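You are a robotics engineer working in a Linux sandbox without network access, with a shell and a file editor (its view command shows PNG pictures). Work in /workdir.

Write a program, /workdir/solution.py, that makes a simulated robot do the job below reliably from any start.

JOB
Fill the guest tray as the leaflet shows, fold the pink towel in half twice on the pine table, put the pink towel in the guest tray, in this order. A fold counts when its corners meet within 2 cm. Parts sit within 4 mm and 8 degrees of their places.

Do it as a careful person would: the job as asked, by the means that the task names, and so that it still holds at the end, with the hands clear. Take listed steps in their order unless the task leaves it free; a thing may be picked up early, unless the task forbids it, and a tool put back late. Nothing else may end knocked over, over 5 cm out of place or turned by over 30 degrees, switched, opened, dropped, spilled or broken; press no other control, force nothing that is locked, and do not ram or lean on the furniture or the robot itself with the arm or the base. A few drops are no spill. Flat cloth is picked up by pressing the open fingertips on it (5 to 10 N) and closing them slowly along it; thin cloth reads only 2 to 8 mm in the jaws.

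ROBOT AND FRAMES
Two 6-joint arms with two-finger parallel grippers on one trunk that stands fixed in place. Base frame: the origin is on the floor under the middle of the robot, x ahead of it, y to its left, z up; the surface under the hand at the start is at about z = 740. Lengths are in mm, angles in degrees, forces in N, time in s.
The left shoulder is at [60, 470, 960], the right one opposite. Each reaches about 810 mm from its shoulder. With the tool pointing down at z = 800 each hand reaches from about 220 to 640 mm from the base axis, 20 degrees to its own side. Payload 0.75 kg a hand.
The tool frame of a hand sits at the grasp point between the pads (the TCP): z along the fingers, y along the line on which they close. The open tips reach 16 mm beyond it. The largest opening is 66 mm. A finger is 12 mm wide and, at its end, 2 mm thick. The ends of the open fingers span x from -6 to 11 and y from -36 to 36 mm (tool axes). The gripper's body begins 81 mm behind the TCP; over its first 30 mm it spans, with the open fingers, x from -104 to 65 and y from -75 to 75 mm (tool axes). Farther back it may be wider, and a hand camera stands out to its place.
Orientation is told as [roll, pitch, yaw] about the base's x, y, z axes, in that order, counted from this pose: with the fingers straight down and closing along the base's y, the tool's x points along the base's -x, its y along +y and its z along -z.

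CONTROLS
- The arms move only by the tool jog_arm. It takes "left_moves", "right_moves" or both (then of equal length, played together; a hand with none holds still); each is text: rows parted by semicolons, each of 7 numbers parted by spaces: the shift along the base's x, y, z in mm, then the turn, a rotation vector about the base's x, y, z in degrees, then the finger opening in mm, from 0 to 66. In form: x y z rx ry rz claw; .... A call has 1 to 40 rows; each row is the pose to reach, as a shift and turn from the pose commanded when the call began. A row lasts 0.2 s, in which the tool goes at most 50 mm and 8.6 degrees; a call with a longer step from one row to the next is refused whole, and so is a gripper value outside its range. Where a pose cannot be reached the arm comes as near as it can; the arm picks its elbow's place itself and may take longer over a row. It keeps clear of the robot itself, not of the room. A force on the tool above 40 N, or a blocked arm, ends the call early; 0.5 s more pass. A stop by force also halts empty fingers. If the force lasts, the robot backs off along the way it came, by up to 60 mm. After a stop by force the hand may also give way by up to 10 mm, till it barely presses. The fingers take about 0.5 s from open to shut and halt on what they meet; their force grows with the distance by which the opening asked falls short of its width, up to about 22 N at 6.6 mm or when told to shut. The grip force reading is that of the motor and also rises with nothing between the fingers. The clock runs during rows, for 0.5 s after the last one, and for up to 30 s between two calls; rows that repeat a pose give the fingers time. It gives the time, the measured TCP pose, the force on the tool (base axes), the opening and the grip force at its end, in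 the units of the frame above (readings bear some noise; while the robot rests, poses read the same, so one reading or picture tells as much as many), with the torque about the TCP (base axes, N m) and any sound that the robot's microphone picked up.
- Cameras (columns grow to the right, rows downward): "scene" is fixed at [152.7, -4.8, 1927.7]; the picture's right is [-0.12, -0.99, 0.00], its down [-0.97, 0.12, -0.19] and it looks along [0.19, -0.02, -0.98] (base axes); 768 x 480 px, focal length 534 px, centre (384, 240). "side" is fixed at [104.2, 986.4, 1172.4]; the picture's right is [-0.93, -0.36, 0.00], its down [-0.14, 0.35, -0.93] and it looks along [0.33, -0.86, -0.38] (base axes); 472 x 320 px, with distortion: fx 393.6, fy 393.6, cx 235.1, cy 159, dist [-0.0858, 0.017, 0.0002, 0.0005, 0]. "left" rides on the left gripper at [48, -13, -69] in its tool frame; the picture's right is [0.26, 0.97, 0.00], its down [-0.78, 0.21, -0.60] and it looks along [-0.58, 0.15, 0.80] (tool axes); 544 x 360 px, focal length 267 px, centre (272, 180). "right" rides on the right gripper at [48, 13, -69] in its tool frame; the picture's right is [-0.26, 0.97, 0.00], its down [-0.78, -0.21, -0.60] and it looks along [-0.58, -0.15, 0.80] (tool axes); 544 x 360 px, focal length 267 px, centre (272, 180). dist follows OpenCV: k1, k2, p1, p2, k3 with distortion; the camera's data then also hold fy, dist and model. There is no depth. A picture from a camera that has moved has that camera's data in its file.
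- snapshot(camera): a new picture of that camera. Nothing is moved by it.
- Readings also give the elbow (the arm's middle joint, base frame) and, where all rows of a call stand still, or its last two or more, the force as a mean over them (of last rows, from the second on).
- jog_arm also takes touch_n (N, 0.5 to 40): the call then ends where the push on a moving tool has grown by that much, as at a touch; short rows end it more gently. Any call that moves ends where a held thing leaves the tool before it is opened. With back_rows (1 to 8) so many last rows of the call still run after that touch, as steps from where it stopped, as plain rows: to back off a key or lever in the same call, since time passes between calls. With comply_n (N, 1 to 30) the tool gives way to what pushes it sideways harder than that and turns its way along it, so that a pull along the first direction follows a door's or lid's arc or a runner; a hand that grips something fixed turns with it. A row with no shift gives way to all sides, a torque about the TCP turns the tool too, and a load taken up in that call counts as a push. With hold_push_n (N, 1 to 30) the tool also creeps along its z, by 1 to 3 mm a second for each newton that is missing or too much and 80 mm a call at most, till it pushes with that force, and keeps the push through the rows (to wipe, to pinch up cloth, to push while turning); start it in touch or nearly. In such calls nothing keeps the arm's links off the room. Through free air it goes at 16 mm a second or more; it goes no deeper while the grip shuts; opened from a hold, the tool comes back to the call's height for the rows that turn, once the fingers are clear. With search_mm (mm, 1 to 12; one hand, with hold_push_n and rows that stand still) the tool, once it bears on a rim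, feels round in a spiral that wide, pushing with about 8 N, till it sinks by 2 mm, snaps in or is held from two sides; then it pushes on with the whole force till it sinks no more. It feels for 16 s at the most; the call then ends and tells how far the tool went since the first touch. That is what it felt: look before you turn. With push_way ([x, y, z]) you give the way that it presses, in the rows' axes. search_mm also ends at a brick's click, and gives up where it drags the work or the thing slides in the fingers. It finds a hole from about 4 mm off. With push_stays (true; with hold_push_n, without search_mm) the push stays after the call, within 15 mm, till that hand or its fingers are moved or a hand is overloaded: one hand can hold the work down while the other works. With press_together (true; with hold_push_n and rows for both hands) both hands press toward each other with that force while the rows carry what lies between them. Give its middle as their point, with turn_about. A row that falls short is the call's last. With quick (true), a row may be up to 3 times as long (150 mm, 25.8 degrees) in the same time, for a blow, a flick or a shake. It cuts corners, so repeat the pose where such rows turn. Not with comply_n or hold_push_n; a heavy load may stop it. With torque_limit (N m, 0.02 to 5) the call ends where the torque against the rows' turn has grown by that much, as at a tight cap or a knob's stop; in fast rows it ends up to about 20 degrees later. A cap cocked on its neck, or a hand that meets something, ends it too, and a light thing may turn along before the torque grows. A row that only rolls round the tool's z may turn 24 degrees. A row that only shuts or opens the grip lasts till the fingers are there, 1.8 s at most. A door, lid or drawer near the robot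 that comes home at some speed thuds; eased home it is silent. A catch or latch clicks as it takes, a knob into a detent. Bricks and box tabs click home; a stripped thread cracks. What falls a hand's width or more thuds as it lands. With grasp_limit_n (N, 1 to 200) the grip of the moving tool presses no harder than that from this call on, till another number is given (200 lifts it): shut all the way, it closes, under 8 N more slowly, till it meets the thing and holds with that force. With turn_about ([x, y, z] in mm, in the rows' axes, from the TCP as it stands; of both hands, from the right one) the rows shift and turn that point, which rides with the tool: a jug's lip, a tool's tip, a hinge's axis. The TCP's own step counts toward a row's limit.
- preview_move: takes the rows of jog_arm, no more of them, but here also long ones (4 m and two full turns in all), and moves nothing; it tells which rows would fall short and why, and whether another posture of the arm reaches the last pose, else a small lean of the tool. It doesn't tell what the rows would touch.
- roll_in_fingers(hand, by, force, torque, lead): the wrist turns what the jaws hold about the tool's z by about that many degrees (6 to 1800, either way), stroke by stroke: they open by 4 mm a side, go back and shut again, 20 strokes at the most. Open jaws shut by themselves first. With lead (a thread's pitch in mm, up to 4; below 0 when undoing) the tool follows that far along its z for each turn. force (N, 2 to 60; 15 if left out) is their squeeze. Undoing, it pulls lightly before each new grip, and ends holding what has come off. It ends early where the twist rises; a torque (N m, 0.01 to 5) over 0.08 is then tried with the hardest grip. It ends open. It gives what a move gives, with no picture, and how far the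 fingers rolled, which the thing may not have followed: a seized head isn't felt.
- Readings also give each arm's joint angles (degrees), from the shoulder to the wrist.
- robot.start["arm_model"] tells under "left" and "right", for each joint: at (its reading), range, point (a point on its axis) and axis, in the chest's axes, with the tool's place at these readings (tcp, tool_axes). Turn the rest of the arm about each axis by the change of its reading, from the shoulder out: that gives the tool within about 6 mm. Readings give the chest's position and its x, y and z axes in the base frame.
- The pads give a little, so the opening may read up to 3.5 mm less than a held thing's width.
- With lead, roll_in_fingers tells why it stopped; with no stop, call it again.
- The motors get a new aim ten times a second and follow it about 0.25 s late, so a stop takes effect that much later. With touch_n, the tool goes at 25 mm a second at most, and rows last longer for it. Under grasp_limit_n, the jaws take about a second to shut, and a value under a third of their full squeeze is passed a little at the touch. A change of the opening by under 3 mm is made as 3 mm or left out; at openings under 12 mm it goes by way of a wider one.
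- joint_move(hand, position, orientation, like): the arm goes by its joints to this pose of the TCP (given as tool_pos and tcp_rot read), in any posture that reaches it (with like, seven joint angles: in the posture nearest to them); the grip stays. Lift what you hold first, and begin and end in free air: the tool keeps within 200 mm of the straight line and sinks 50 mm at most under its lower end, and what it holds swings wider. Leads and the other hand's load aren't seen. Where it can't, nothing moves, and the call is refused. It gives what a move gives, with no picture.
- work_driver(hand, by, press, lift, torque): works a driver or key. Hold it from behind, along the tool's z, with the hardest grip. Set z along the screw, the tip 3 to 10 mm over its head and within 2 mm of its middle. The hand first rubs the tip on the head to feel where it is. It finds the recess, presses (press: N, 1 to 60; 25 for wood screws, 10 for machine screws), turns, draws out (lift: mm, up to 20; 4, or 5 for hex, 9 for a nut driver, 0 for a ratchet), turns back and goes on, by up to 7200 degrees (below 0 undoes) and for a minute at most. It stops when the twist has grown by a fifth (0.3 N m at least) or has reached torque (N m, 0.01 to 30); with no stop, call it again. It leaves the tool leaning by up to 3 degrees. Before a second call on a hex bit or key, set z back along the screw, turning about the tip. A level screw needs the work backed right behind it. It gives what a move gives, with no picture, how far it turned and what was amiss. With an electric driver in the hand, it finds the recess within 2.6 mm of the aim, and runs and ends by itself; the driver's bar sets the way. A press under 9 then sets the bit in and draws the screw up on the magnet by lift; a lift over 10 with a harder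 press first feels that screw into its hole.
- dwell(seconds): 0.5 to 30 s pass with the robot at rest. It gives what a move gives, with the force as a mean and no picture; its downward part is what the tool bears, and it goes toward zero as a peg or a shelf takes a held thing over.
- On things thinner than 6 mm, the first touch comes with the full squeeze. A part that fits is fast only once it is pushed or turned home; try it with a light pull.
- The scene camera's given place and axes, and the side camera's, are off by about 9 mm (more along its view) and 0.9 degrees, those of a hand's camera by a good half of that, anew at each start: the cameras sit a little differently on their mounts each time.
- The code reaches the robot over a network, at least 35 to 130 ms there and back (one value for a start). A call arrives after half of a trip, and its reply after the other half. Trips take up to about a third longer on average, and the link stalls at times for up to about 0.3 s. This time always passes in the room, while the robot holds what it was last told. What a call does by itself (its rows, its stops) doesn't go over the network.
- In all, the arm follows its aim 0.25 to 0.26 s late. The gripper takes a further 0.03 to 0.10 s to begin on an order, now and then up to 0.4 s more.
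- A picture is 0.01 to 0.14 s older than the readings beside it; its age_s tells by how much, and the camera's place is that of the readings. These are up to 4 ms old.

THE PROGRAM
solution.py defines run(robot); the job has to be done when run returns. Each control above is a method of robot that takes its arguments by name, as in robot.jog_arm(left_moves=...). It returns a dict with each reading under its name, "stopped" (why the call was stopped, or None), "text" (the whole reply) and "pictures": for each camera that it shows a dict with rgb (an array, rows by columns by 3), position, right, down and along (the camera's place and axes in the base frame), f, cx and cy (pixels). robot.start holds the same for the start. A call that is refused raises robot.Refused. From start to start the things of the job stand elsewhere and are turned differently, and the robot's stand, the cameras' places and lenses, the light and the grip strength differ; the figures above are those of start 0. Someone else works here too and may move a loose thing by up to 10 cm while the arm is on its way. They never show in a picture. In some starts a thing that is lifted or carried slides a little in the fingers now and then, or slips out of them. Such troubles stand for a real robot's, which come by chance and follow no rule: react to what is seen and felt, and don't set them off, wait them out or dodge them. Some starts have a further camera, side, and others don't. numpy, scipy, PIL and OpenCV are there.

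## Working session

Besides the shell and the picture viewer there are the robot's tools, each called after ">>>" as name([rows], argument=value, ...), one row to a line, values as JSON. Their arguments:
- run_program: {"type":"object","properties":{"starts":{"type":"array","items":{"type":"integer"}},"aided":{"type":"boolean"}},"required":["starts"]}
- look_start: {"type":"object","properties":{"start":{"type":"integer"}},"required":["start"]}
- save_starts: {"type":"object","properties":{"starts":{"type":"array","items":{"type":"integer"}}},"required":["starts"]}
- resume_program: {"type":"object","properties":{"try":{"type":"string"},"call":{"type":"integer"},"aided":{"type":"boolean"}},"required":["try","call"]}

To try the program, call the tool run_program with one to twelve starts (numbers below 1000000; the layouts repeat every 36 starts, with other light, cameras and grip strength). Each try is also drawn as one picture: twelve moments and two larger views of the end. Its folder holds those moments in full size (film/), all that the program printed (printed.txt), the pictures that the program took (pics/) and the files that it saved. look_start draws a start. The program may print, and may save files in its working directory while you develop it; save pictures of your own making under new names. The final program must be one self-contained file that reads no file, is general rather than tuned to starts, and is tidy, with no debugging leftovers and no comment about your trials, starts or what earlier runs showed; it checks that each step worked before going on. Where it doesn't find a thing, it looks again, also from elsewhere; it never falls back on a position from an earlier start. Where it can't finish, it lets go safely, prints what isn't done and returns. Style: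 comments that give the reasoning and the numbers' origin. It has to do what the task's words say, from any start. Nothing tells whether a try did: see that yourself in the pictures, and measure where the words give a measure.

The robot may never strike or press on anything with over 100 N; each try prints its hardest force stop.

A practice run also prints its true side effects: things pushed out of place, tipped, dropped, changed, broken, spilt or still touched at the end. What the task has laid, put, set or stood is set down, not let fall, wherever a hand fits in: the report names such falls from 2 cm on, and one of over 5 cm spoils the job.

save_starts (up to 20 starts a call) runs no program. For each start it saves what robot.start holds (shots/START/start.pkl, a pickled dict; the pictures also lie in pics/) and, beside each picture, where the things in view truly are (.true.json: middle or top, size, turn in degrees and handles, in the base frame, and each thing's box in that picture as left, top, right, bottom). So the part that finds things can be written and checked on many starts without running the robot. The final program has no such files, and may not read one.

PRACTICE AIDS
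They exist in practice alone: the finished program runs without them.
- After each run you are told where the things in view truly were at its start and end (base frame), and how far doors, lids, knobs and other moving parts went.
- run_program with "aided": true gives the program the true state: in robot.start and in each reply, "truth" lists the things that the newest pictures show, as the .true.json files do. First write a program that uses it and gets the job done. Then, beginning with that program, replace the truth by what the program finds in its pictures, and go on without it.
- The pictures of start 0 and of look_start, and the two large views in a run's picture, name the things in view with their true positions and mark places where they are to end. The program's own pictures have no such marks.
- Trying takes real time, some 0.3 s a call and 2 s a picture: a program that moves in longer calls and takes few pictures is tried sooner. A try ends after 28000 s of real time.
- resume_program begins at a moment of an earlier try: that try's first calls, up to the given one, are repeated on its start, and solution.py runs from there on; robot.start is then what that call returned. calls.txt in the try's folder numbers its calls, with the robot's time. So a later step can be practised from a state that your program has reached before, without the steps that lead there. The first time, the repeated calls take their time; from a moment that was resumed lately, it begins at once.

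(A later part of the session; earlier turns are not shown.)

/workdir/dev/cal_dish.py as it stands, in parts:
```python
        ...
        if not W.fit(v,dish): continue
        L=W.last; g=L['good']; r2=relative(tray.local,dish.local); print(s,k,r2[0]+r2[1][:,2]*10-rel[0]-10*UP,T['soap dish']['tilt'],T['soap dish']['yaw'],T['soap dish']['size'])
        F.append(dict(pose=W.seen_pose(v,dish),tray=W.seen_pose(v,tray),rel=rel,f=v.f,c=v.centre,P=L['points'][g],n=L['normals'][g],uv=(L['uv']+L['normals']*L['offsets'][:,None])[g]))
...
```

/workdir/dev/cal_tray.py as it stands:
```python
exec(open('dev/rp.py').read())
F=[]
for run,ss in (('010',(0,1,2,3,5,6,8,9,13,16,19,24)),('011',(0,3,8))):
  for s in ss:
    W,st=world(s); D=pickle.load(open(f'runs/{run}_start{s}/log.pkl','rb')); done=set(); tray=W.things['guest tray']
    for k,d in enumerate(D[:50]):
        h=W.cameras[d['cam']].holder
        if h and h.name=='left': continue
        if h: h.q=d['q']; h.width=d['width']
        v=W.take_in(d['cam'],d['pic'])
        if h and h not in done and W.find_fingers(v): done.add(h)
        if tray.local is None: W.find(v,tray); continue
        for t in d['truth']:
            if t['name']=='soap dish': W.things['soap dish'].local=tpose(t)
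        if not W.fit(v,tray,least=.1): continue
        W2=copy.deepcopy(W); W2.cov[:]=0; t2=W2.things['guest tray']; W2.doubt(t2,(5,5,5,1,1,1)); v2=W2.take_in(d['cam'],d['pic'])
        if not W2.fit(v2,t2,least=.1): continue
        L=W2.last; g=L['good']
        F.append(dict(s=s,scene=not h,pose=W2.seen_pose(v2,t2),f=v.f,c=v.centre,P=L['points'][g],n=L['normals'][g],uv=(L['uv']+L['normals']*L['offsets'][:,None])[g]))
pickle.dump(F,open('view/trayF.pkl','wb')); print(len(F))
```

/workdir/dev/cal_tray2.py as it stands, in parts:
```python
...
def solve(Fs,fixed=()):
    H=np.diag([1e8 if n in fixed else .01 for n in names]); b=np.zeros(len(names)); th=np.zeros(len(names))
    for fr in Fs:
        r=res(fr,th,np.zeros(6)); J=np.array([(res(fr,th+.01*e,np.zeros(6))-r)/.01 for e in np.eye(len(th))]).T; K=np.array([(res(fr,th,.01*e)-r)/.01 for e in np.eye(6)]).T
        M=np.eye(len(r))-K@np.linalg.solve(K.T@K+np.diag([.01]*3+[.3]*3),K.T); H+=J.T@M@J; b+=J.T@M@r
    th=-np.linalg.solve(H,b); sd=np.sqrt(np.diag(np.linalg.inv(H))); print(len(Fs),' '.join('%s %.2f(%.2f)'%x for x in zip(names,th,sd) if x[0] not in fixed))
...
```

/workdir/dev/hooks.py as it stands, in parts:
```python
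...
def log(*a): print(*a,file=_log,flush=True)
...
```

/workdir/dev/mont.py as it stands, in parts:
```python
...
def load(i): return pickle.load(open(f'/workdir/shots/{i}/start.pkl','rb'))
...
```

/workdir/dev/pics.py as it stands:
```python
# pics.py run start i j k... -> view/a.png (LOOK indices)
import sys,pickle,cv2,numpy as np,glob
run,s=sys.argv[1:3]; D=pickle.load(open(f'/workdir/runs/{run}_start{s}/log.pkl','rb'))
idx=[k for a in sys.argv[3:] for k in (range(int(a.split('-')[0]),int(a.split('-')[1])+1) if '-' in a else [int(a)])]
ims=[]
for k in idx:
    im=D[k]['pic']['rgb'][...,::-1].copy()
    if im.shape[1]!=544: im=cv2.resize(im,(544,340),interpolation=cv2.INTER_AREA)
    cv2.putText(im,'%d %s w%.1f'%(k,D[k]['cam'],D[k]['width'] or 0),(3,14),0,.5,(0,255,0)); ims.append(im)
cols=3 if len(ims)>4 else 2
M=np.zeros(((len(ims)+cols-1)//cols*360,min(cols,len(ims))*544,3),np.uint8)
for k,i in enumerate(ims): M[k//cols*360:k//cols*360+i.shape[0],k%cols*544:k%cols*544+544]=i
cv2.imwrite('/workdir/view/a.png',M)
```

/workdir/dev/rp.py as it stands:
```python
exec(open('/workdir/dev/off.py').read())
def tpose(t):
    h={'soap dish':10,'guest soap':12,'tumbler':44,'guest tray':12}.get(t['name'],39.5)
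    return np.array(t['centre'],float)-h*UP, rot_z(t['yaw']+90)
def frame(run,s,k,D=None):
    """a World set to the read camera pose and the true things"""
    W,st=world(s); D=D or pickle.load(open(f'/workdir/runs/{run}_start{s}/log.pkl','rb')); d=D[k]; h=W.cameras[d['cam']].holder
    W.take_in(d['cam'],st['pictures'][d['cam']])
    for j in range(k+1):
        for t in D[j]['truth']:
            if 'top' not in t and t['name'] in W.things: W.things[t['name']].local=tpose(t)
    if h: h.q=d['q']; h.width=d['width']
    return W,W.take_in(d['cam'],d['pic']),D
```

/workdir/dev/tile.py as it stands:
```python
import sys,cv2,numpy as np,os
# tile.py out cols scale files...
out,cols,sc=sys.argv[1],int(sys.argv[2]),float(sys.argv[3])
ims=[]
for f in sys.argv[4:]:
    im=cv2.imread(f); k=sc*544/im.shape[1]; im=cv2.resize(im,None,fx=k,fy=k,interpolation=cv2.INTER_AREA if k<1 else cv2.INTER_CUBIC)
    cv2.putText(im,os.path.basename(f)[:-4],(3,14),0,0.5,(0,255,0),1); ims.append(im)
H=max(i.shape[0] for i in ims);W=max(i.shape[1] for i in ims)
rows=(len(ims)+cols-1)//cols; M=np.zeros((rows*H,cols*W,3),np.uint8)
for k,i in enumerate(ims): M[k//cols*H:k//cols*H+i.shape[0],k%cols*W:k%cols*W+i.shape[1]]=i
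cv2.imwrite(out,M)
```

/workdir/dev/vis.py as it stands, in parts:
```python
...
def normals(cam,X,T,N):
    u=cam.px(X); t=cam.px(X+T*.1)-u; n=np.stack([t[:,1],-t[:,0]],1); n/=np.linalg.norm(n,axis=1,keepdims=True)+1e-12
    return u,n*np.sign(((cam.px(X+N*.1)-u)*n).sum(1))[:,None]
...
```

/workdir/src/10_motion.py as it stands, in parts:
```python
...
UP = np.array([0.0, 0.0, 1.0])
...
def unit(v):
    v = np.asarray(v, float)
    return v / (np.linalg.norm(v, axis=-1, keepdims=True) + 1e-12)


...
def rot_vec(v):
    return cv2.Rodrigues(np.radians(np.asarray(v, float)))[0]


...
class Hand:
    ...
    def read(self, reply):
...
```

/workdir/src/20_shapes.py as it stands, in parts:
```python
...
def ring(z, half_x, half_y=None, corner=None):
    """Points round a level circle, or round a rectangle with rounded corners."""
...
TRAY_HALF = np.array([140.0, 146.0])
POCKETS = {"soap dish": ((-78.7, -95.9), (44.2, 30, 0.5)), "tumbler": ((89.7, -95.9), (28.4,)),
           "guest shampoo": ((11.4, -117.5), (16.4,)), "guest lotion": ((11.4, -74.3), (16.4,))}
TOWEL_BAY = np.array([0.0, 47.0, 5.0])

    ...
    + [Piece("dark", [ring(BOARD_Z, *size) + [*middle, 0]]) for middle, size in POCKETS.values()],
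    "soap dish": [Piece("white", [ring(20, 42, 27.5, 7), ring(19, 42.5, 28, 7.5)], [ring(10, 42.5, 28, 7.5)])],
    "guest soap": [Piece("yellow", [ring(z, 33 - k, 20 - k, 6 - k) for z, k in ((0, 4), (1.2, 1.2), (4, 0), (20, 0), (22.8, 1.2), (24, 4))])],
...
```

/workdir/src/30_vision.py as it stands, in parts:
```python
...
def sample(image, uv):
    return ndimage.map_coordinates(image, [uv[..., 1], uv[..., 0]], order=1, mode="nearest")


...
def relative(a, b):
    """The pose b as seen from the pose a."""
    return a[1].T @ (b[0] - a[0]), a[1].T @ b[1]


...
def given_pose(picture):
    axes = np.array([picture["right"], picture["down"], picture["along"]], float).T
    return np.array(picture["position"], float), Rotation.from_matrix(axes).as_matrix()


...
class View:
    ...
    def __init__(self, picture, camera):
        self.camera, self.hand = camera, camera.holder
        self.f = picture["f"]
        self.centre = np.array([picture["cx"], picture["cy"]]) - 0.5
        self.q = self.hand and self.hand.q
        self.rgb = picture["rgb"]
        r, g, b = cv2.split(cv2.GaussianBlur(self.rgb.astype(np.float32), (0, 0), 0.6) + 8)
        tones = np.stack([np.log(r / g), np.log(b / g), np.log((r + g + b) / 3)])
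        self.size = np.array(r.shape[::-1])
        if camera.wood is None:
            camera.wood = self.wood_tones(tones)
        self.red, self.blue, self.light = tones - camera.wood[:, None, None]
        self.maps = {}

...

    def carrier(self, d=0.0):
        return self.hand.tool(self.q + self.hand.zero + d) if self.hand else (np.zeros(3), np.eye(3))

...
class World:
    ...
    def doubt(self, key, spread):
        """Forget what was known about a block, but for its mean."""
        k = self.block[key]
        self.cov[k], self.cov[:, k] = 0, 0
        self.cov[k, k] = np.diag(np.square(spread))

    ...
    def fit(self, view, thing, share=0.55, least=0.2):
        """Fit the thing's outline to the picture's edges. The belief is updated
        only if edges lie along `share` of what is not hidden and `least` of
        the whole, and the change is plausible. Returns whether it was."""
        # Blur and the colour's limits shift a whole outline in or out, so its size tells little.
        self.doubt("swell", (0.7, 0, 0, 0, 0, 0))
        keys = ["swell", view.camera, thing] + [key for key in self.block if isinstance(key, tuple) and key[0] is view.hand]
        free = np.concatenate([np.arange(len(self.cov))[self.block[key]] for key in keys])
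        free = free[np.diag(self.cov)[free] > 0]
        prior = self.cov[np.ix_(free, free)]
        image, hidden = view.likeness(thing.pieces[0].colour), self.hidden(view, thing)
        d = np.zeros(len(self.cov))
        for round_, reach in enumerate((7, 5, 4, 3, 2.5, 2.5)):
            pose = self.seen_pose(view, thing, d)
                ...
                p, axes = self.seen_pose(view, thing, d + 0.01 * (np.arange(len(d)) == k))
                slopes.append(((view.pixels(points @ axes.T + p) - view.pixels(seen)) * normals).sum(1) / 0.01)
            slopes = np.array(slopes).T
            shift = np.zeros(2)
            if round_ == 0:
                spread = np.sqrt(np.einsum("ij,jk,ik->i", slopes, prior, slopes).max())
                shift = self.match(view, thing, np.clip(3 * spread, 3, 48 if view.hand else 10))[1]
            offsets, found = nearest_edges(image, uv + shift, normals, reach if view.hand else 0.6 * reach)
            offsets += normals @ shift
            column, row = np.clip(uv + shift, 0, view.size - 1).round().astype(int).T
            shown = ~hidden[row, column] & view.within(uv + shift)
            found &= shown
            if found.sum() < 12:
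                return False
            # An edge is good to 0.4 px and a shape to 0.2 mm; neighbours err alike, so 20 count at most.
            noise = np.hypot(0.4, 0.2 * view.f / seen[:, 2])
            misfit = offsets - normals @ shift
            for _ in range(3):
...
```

View /workdir/view/a.png

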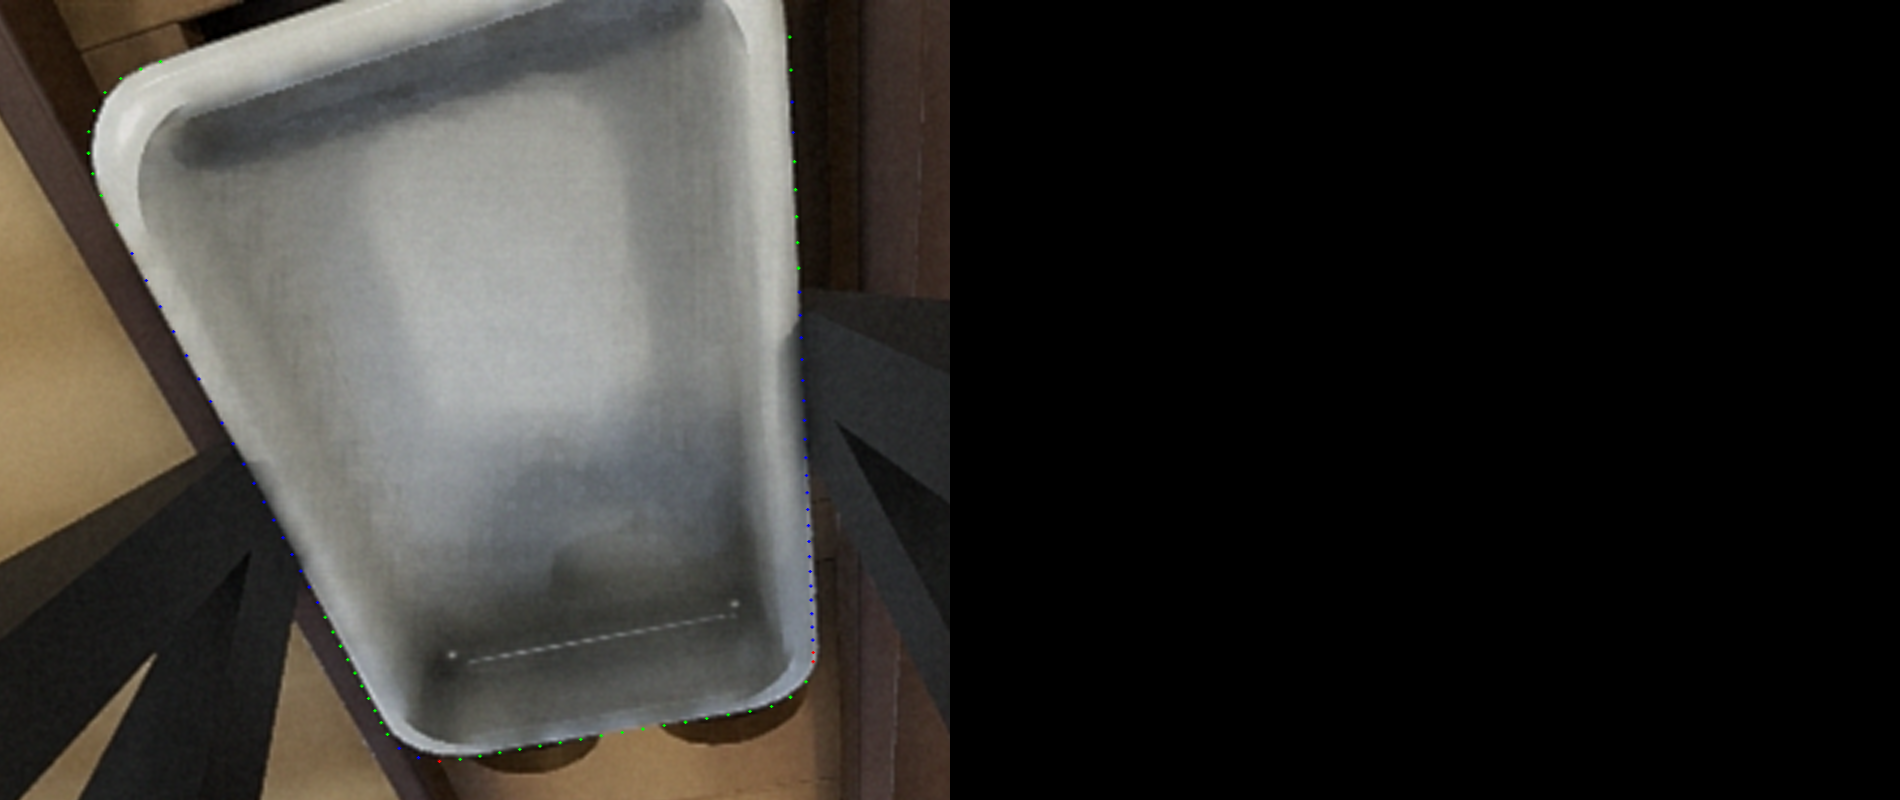

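```bash
cd /workdir && python3 - <<'E'
p='src/30_vision.py'; s=open(p).read()
s=s.replace('''            offsets += normals @ shift
''','''            offsets += view.sharpen(uv + shift + offsets[:, None] * normals, normals) + normals @ shift
''')
s=s.replace('''    def carrier(self, d=0.0):''','''    def sharpen(self, uv, normals):
        """A likeness puts an edge up to 2 px toward its darker side. This is the
        way from there, along the normal, to where the plain colours change."""
        line, way = np.arange(-2, 2.01, 0.5), np.zeros(len(uv))
        for _ in range(3):
            at = uv[:, None] + (way[:, None] + line)[..., None] * normals[:, None]
            change = np.diff(np.stack([sample(plane, at) for plane in self.planes], -1), axis=1)
            weight = np.maximum(np.einsum("ijk,ik->ij", change, change.sum(1)), 1e-3) ** 2
            way = np.clip(way + weight @ (line[1:] - 0.25) / weight.sum(1), -2, 2)
        return way

    def carrier(self, d=0.0):''')
s=s.replace('''        self.rgb = picture["rgb"]
        r, g, b = cv2.split(cv2.GaussianBlur(self.rgb.astype(np.float32), (0, 0), 0.6) + 8)
''','''        self.rgb = picture["rgb"]
        r, g, b = self.planes = cv2.split(cv2.GaussianBlur(self.rgb.astype(np.float32), (0, 0), 0.6) + 8)
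''')
open(p,'w').write(s)
E
python3 dev/t10.py; python3 dev/cal_tray.py; python3 dev/cal_tray2.py;  sed -i "s/T\['soap dish'\]\['size'\])/round(L['swell'],2))/" dev/cal_dish.py; python3 dev/cal_dish.py
```

```text
0 tray[ 3.  -1.1] dish[-2.5  2.2] soap[-2.8  2.3] bler[-2.3  1.5] mpoo[-2.6 -0.3] tion[-1.2  1.4] [4.86 4.71] 2
1 tray[2.9 6. ] dish[-2.3  6. ] soap[-2.3  9.2] bler[0.7 8.2] mpoo[-0.6  6.3] tion[-1.1  5.1] [4.56 4.92] 1
2 tray[-0.4 -1.4] dish[ 2.  -0.7] -- bler[ 1.8 -1. ] mpoo[ 1.5 -2.1] tion[ 1.6 -1.7] [4.8 4.7] 3
3 tray[ 2.8 -2.8] dish[2.2 2.3] soap[-0.4  1.4] bler[0.  2.8] mpoo[0.4 3.1] tion[1.4 1.1] [4.83 4.59] 2
5 tray[-0.9 -3.5] dish[-0.6 -1.8] -- bler[-1.1 -1. ] mpoo[-1.2 -0.3] tion[-0.6 -1. ] [4.81 4.58] 4
6 tray[-1.8 -6. ] dish[ 4.1 -6.6] -- bler[ 7.3 -6.2] mpoo[ 5.3 -4.1] tion[ 6.  -2.5] [5.14 5.67] 3
8 tray[-3.1 -3.1] dish[-0.2 -1.4] soap[-2.2 -2.1] bler[-1.5 -0.9] mpoo[ 0.1 -2.3] tion[-1.5 -2.9] [4.56 4.56] 2
9 tray[-3.1  0.6] dish[0.4 2.8] soap[-0.2  1.4] bler[0.3 1.6] mpoo[-0.8  1.9] tion[-1.   1.4] [4.75 5.11] 2
13 tray[10.7  0.4] dish[5.6 5.2] soap[5.6 3.1] bler[8.2 5.1] mpoo[6.2 6.1] tion[5.1 6.4] [4.66 5.  ] 1
16 tray[2.3 1.5] dish[-2.2  5.5] soap[-4.9  5.4] bler[-4.5  4.9] mpoo[-3.   6.7] tion[-1.8  7.8] [4.77 4.54] 1
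19 tray[-0.2  1.4] dish[1.4 2.7] soap[0.9 3.5] bler[0.4 4. ] mpoo[1.4 4.7] tion[1.5 2.6] [4.61 4.5 ] 3
24 tray[ 7.9 -4. ] dish[6.7 0.7] soap[ 7.4 -0.7] bler[6.2 2.4] mpoo[5.3 1.3] tion[8.7 0.4] [4.99 4.93] 3
('guest lotion', False) [-0.26  2.58  0.97  0.23] 0.32542850150329
('guest lotion', True) [-0.15  0.33  0.99  0.25] 0.20785375607165646
('guest shampoo', False) [-0.29  2.38  0.97  0.3 ] 0.38915031314285464
('guest shampoo', True) [-0.24  0.51  0.94  0.31] 0.32918262019706757
('guest soap', False) [-0.37  2.4   0.93  0.31] 0.4078754566532569
('guest soap', True) [-0.69  1.56  0.71  0.31] 0.40245497488472765
('guest tray', False) [-0.22  2.69  0.95  0.28] 0.1336508269719162
('guest tray', True) [-0.05  0.53  0.95  0.23] 0.05438222460935637
('soap dish', False) [-0.12  2.05  0.97  0.21] 0.37172841580610877
('soap dish', True) [-0.03  0.31  0.96  0.17] 0.22483616220756528
('tumbler', False) [-0.44  2.92  0.87  0.36] 0.5486015756742083
('tumbler', True) [-1.14  2.95  0.98  0.25] 0.18637852779420175
143
143 board -0.25(0.37) H -0.85(0.37) swO -0.21(0.05) swP -0.16(0.02) swBot -0.10(0.07) f -0.22(0.13) cx 0.22(0.14) cy -0.27(0.34) dxlo 0.29(0.09) dxhi 0.71(0.07) dylo -0.08(0.06) dyhi -0.06(0.07) tx 0.04(0.08) ty -0.17(0.05) tr -0.06(0.03) sx 0.34(0.06) sy -0.05(0.05) sr -0.02(0.03) lx 0.34(0.06) ly -0.22(0.06) lr 0.06(0.03)
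143 board -0.43(0.36) H -1.02(0.36) swO -0.25(0.05) swP -0.17(0.02) swBot -0.08(0.07) dxlo 0.30(0.09) dxhi 0.74(0.07) dylo -0.03(0.06) dyhi 0.02(0.07) tx 0.04(0.08) ty -0.11(0.05) tr -0.05(0.03) sx 0.36(0.06) sy 0.01(0.05) sr -0.00(0.03) lx 0.35(0.06) ly -0.15(0.05) lr 0.07(0.02)
112 board 0.18(0.40) H -0.31(0.40) swO -0.35(0.07) swP -0.37(0.03) swBot -0.48(0.12) dxlo 0.37(0.10) dxhi 1.01(0.08) dylo -0.14(0.06) dyhi 0.23(0.07) tx 0.07(0.09) ty -0.04(0.06) tr 0.17(0.04) sx 0.41(0.06) sy 0.04(0.05) sr 0.18(0.03) lx 0.42(0.06) ly -0.07(0.05) lr 0.24(0.03)
31 swO -0.49(0.09) swBot 0.51(0.09) dxlo -0.15(0.26) dxhi 0.08(0.20) dylo 0.48(0.25) dyhi 0.42(0.19) tx -0.71(0.19) ty 0.47(0.20) tr -0.28(0.07) sx -0.20(0.17) sy 0.60(0.22) sr -0.28(0.08) lx -0.31(0.16) ly 0.28(0.18) lr -0.13(0.08)
3 23 [-1.44  0.17  1.4 ] 1 90.0 0.45
3 24 [-2.61  0.36  0.97] 1 90.0 0.65
3 25 [-1.37  0.86  1.  ] 5 90.0 0.79
3 26 [-0.97  0.98  0.04] 2 90.0 0.88
3 27 [-2.19  0.16  1.08] 5 90.0 0.62
0 40 [-0.41  0.4   1.22] 1 -90.0 0.46
0 41 [-2.49  0.72  1.  ] 0 -89.0 0.42
0 42 [-2.26  0.03  1.06] 5 -89.0 0.68
0 43 [-2.28  0.    1.14] 2 -89.0 0.6
0 45 [-2.17  0.38  1.09] 0 -90.0 0.48
8 23 [-1.49 -0.15  0.75] 0 -90.0 0.85
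8 24 [-2.01  0.07  0.54] 0 -90.0 0.78
8 25 [-0.21  0.61 -0.17] 5 -90.0 0.83
8 26 [-1.36  0.02  0.28] 2 -90.0 0.77
8 27 [-1.94  0.39  0.73] 5 -90.0 0.85
8 28 [-2.66  0.16 -0.32] 2 -90.0 0.85
8 29 [-1.97 -0.21  0.09] 5 -90.0 0.73
8 30 [-1.76  0.29 -0.19] 1 -90.0 0.69
8 31 [-1.21  0.28  0.56] 0 -90.0 0.56
8 32 [-2.22 -0.02  0.45] 0 -90.0 0.72
```

```bash
cd /workdir && python3 - <<'E'
p='src/20_shapes.py'; s=open(p).read()
a=s.index('POCKETS = {'); b=s.index('TOWEL_BAY')
s=s[:a]+'''POCKETS = {"soap dish": ((-78.0, -95.9), (44.4, 30.1, 0.5)), "tumbler": ((89.8, -95.9), (28.5,)),
           "guest shampoo": ((11.9, -117.5), (16.5,)), "guest lotion": ((11.9, -74.4), (16.5,))}
'''+s[b:]
open(p,'w').write(s)
p='src/30_vision.py'; s=open(p).read()
s=s.replace('''            offsets += view.sharpen(uv + shift + offsets[:, None] * normals, normals) + normals @ shift
''','''            if view.hand:    # in the scene's coarse picture, shadows lie too close to the edges
                offsets += view.sharpen(uv + shift + offsets[:, None] * normals, normals)
            offsets += normals @ shift
''')
open(p,'w').write(s)
E
python3 dev/cal_tray.py; python3 dev/cal_tray2.py; python3 dev/cal_dish.py > /dev/null
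cat > dev/cal_dish2.py <<'E'
exec(open('dev/rp.py').read())
F=pickle.load(open('view/dishF.pkl','rb'))
names=['hx','hy','z','rc','sw']
def res(fr,th,d):
    T=dict(zip(names,th)); P=fr['P'].copy(); cor=(np.abs(P[:,0])>35.1)&(np.abs(P[:,1])>20.6); r=unit(np.abs(P[:,:2])-[35,20.5])
    P[:,:2]+=np.sign(P[:,:2])*([T['hx'],T['hy']]+cor[:,None]*T['rc']*(r-1)); P[:,2]+=T['z']
    p,A=fr['pose']; S=P@(rot_vec(d[3:])@A).T+p+d[:3]; uv=S[:,:2]/S[:,2:]*fr['f']+fr['c']
    c=relative(fr['tray'],(p+d[:3],rot_vec(d[3:])@A))
    return np.r_[(((uv-fr['uv'])*fr['n']).sum(1)+T['sw'])/0.4/np.sqrt(max(1,len(P)/30)),(c[0]+10*c[1][:,2]-fr['rel'][0]-10*UP)/[.7,.5,.6]]
for fixed in ((),('sw',),('sw','z')):
    H=np.diag([1e8 if n in fixed else .01 for n in names]); b=np.zeros(len(names)); th=np.zeros(len(names))
    for fr in F:
        r=res(fr,th,np.zeros(6)); J=np.array([(res(fr,th+.01*e,np.zeros(6))-r)/.01 for e in np.eye(len(th))]).T; K=np.array([(res(fr,th,.01*e)-r)/.01 for e in np.eye(6)]).T
        M=np.eye(len(r))-K@np.linalg.solve(K.T@K+np.diag([.01]*6),K.T); H+=J.T@M@J; b+=J.T@M@r
    th=-np.linalg.solve(H,b); sd=np.sqrt(np.diag(np.linalg.inv(H))); print(len(F),' '.join('%s %.2f(%.2f)'%x for x in zip(names,th,sd) if x[0] not in fixed))
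print(np.mean([res(fr,th*0,np.zeros(6))[-3:]*[.7,.5,.6] for fr in F],0))
E
python3 dev/cal_dish2.py
```

```text
143
143 board -0.47(0.38) H -1.06(0.37) swO -0.12(0.05) swP -0.16(0.02) swBot -0.17(0.07) f -0.30(0.13) cx 0.01(0.14) cy -0.71(0.34) dxlo -0.16(0.09) dxhi 0.02(0.07) dylo -0.10(0.06) dyhi -0.23(0.07) tx 0.13(0.08) ty -0.25(0.05) tr -0.15(0.03) sx 0.04(0.06) sy -0.14(0.05) sr -0.11(0.03) lx 0.01(0.06) ly -0.19(0.06) lr -0.05(0.02)
143 board -0.70(0.37) H -1.27(0.36) swO -0.18(0.05) swP -0.17(0.02) swBot -0.17(0.07) dxlo -0.11(0.09) dxhi 0.06(0.07) dylo -0.05(0.06) dyhi -0.17(0.07) tx 0.09(0.08) ty -0.19(0.05) tr -0.15(0.03) sx 0.04(0.06) sy -0.08(0.05) sr -0.10(0.03) lx 0.02(0.06) ly -0.13(0.05) lr -0.04(0.02)
112 board -0.06(0.40) H -0.53(0.40) swO -0.38(0.07) swP -0.38(0.03) swBot -0.50(0.12) dxlo -0.05(0.09) dxhi 0.33(0.07) dylo -0.10(0.06) dyhi 0.09(0.07) tx 0.00(0.09) ty -0.06(0.06) tr 0.06(0.04) sx 0.05(0.06) sy 0.02(0.05) sr 0.08(0.03) lx 0.03(0.06) ly -0.01(0.05) lr 0.13(0.03)
31 swO -0.28(0.09) swBot 0.25(0.09) dxlo -0.37(0.26) dxhi -0.43(0.19) dylo 0.14(0.25) dyhi -0.02(0.19) tx -0.39(0.19) ty 0.19(0.20) tr -0.35(0.07) sx -0.28(0.17) sy 0.23(0.22) sr -0.34(0.08) lx -0.40(0.16) ly 0.09(0.18) lr -0.22(0.08)
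20 hx 1.03(0.18) hy 0.79(0.17) z -1.31(0.31) rc 1.60(0.17) sw 0.58(0.51)
20 hx 1.16(0.15) hy 0.95(0.10) z -1.22(0.30) rc 1.78(0.07)
20 hx 0.62(0.07) hy 0.60(0.04) rc 1.68(0.06)
[-0.95  0.24  0.5 ]
```

```bash
cd /workdir && python3 - <<'E'
p='src/20_shapes.py'; s=open(p).read()
s=s.replace("[ring(20, 42, 27.5, 7), ring(19, 42.5, 28, 7.5)], [ring(10, 42.5, 28, 7.5)]","[ring(20, 42.5, 28, 8.6), ring(19, 43, 28.5, 9.1)], [ring(10, 42.5, 28, 8.6)]")
open(p,'w').write(s)
p='src/30_vision.py'; s=open(p).read()
s=s.replace('self.doubt("swell", (0.7, 0, 0, 0, 0, 0))','self.doubt("swell", (0.5, 0, 0, 0, 0, 0))')
open(p,'w').write(s)
import pickle,numpy as np
np.set_printoptions(precision=1,suppress=True)
for s,ks,n in ((0,range(14,20),'soap dish'),(0,range(50,55),'guest soap'),(19,range(13,21),'soap dish'),(19,range(49,53),'soap dish')):
    D=pickle.load(open(f'/workdir/runs/011_start{s}/log.pkl','rb'))
    for k in ks: print(s,k,D[k]['cam'],np.array(D[k]['pic']['position']),D[k]['width'],[(t['centre'],t['yaw'],t.get('tilt')) for t in D[k]['truth'] if t['name']==n])
E
python3 dev/pics.py 011 0 16 52 71; cp view/a.png view/b.png; python3 dev/pics.py 011 19 14 15 45 46 52; python3 dev/tile.py view/c.png 1 1 view/a.png view/b.png
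```

```text
0 14 left [526.1 379.2 839.2] 65.9 [([553.0, 412.0, 750.0], -57.0, 0)]
0 15 left [526.5 380.  863.3] 55.3 [([554.0, 411.0, 771.0], -57.0, 0)]
0 16 left [427.9 124.2 931.4] 55.3 [([390.0, 146.0, 836.0], 41.0, 1)]
0 17 left [ 487.6  234.  1013.3] 23.9 [([451.0, 243.0, 750.0], -9.0, 0)]
0 18 scene [ 152.7   -4.8 1927.7] None [([451.0, 243.0, 750.0], -9.0, 0)]
0 19 left [397.9 198.  907.6] 27.9 [([451.0, 243.0, 750.0], -9.0, 0)]
0 50 left [283.4 519.6 829.5] 65.9 [([324.0, 491.0, 752.0], -140.0, 0)]
0 51 left [282.6 519.  845.8] 39.1 [([324.0, 490.0, 769.0], -140.0, 0)]
0 52 left [294.7 -17.8 846.2] 39.1 [([260.0, -48.0, 759.0], 114.0, 2)]
0 53 scene [ 152.7   -4.8 1927.7] None [([259.0, -50.0, 752.0], 114.0, 0)]
0 54 right [215.1 -62.1 910.9] 65.0 [([259.0, -50.0, 752.0], 114.0, 0)]
19 13 left [647.9 315.6 807.8] 28.0 [([745.0, 307.0, 750.0], 26.0, 0)]
19 14 left [649.4 316.7 787.5] 28.0 [([745.0, 307.0, 750.0], 26.0, 0)]
19 15 left [649.8 316.9 808.6] 3.1 [([735.0, 305.0, 771.0], 11.0, 0)]
19 16 scene [ 112.8  -52.6 1840.5] None [([734.0, 305.0, 750.0], 11.0, 0)]
19 17 left [648.9 316.  858.1] 28.1 [([734.0, 305.0, 750.0], 11.0, 0)]
19 18 left [648.8 317.5 806.7] 28.1 [([734.0, 305.0, 750.0], 11.0, 0)]
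19 19 left [648.4 317.3 788.5] 28.1 [([734.0, 305.0, 750.0], 11.0, 0)]
19 20 left [648.4 318.2 808. ] 3.1 [([733.0, 306.0, 769.0], 11.0, 0)]
19 49 right [310.6 -21.4 908.3] 66.0 [([307.0, -69.0, 750.0], 9.0, 0)]
19 50 right [312.1 -22.6 859.1] 66.0 [([307.0, -69.0, 750.0], 9.0, 0)]
19 51 right [311.9 -23.4 839.3] 66.0 [([307.0, -69.0, 750.0], 9.0, 0)]
19 52 right [312.6 -23.9 853.6] 56.3 [([306.0, -68.0, 750.0], 8.0, 0)]
```

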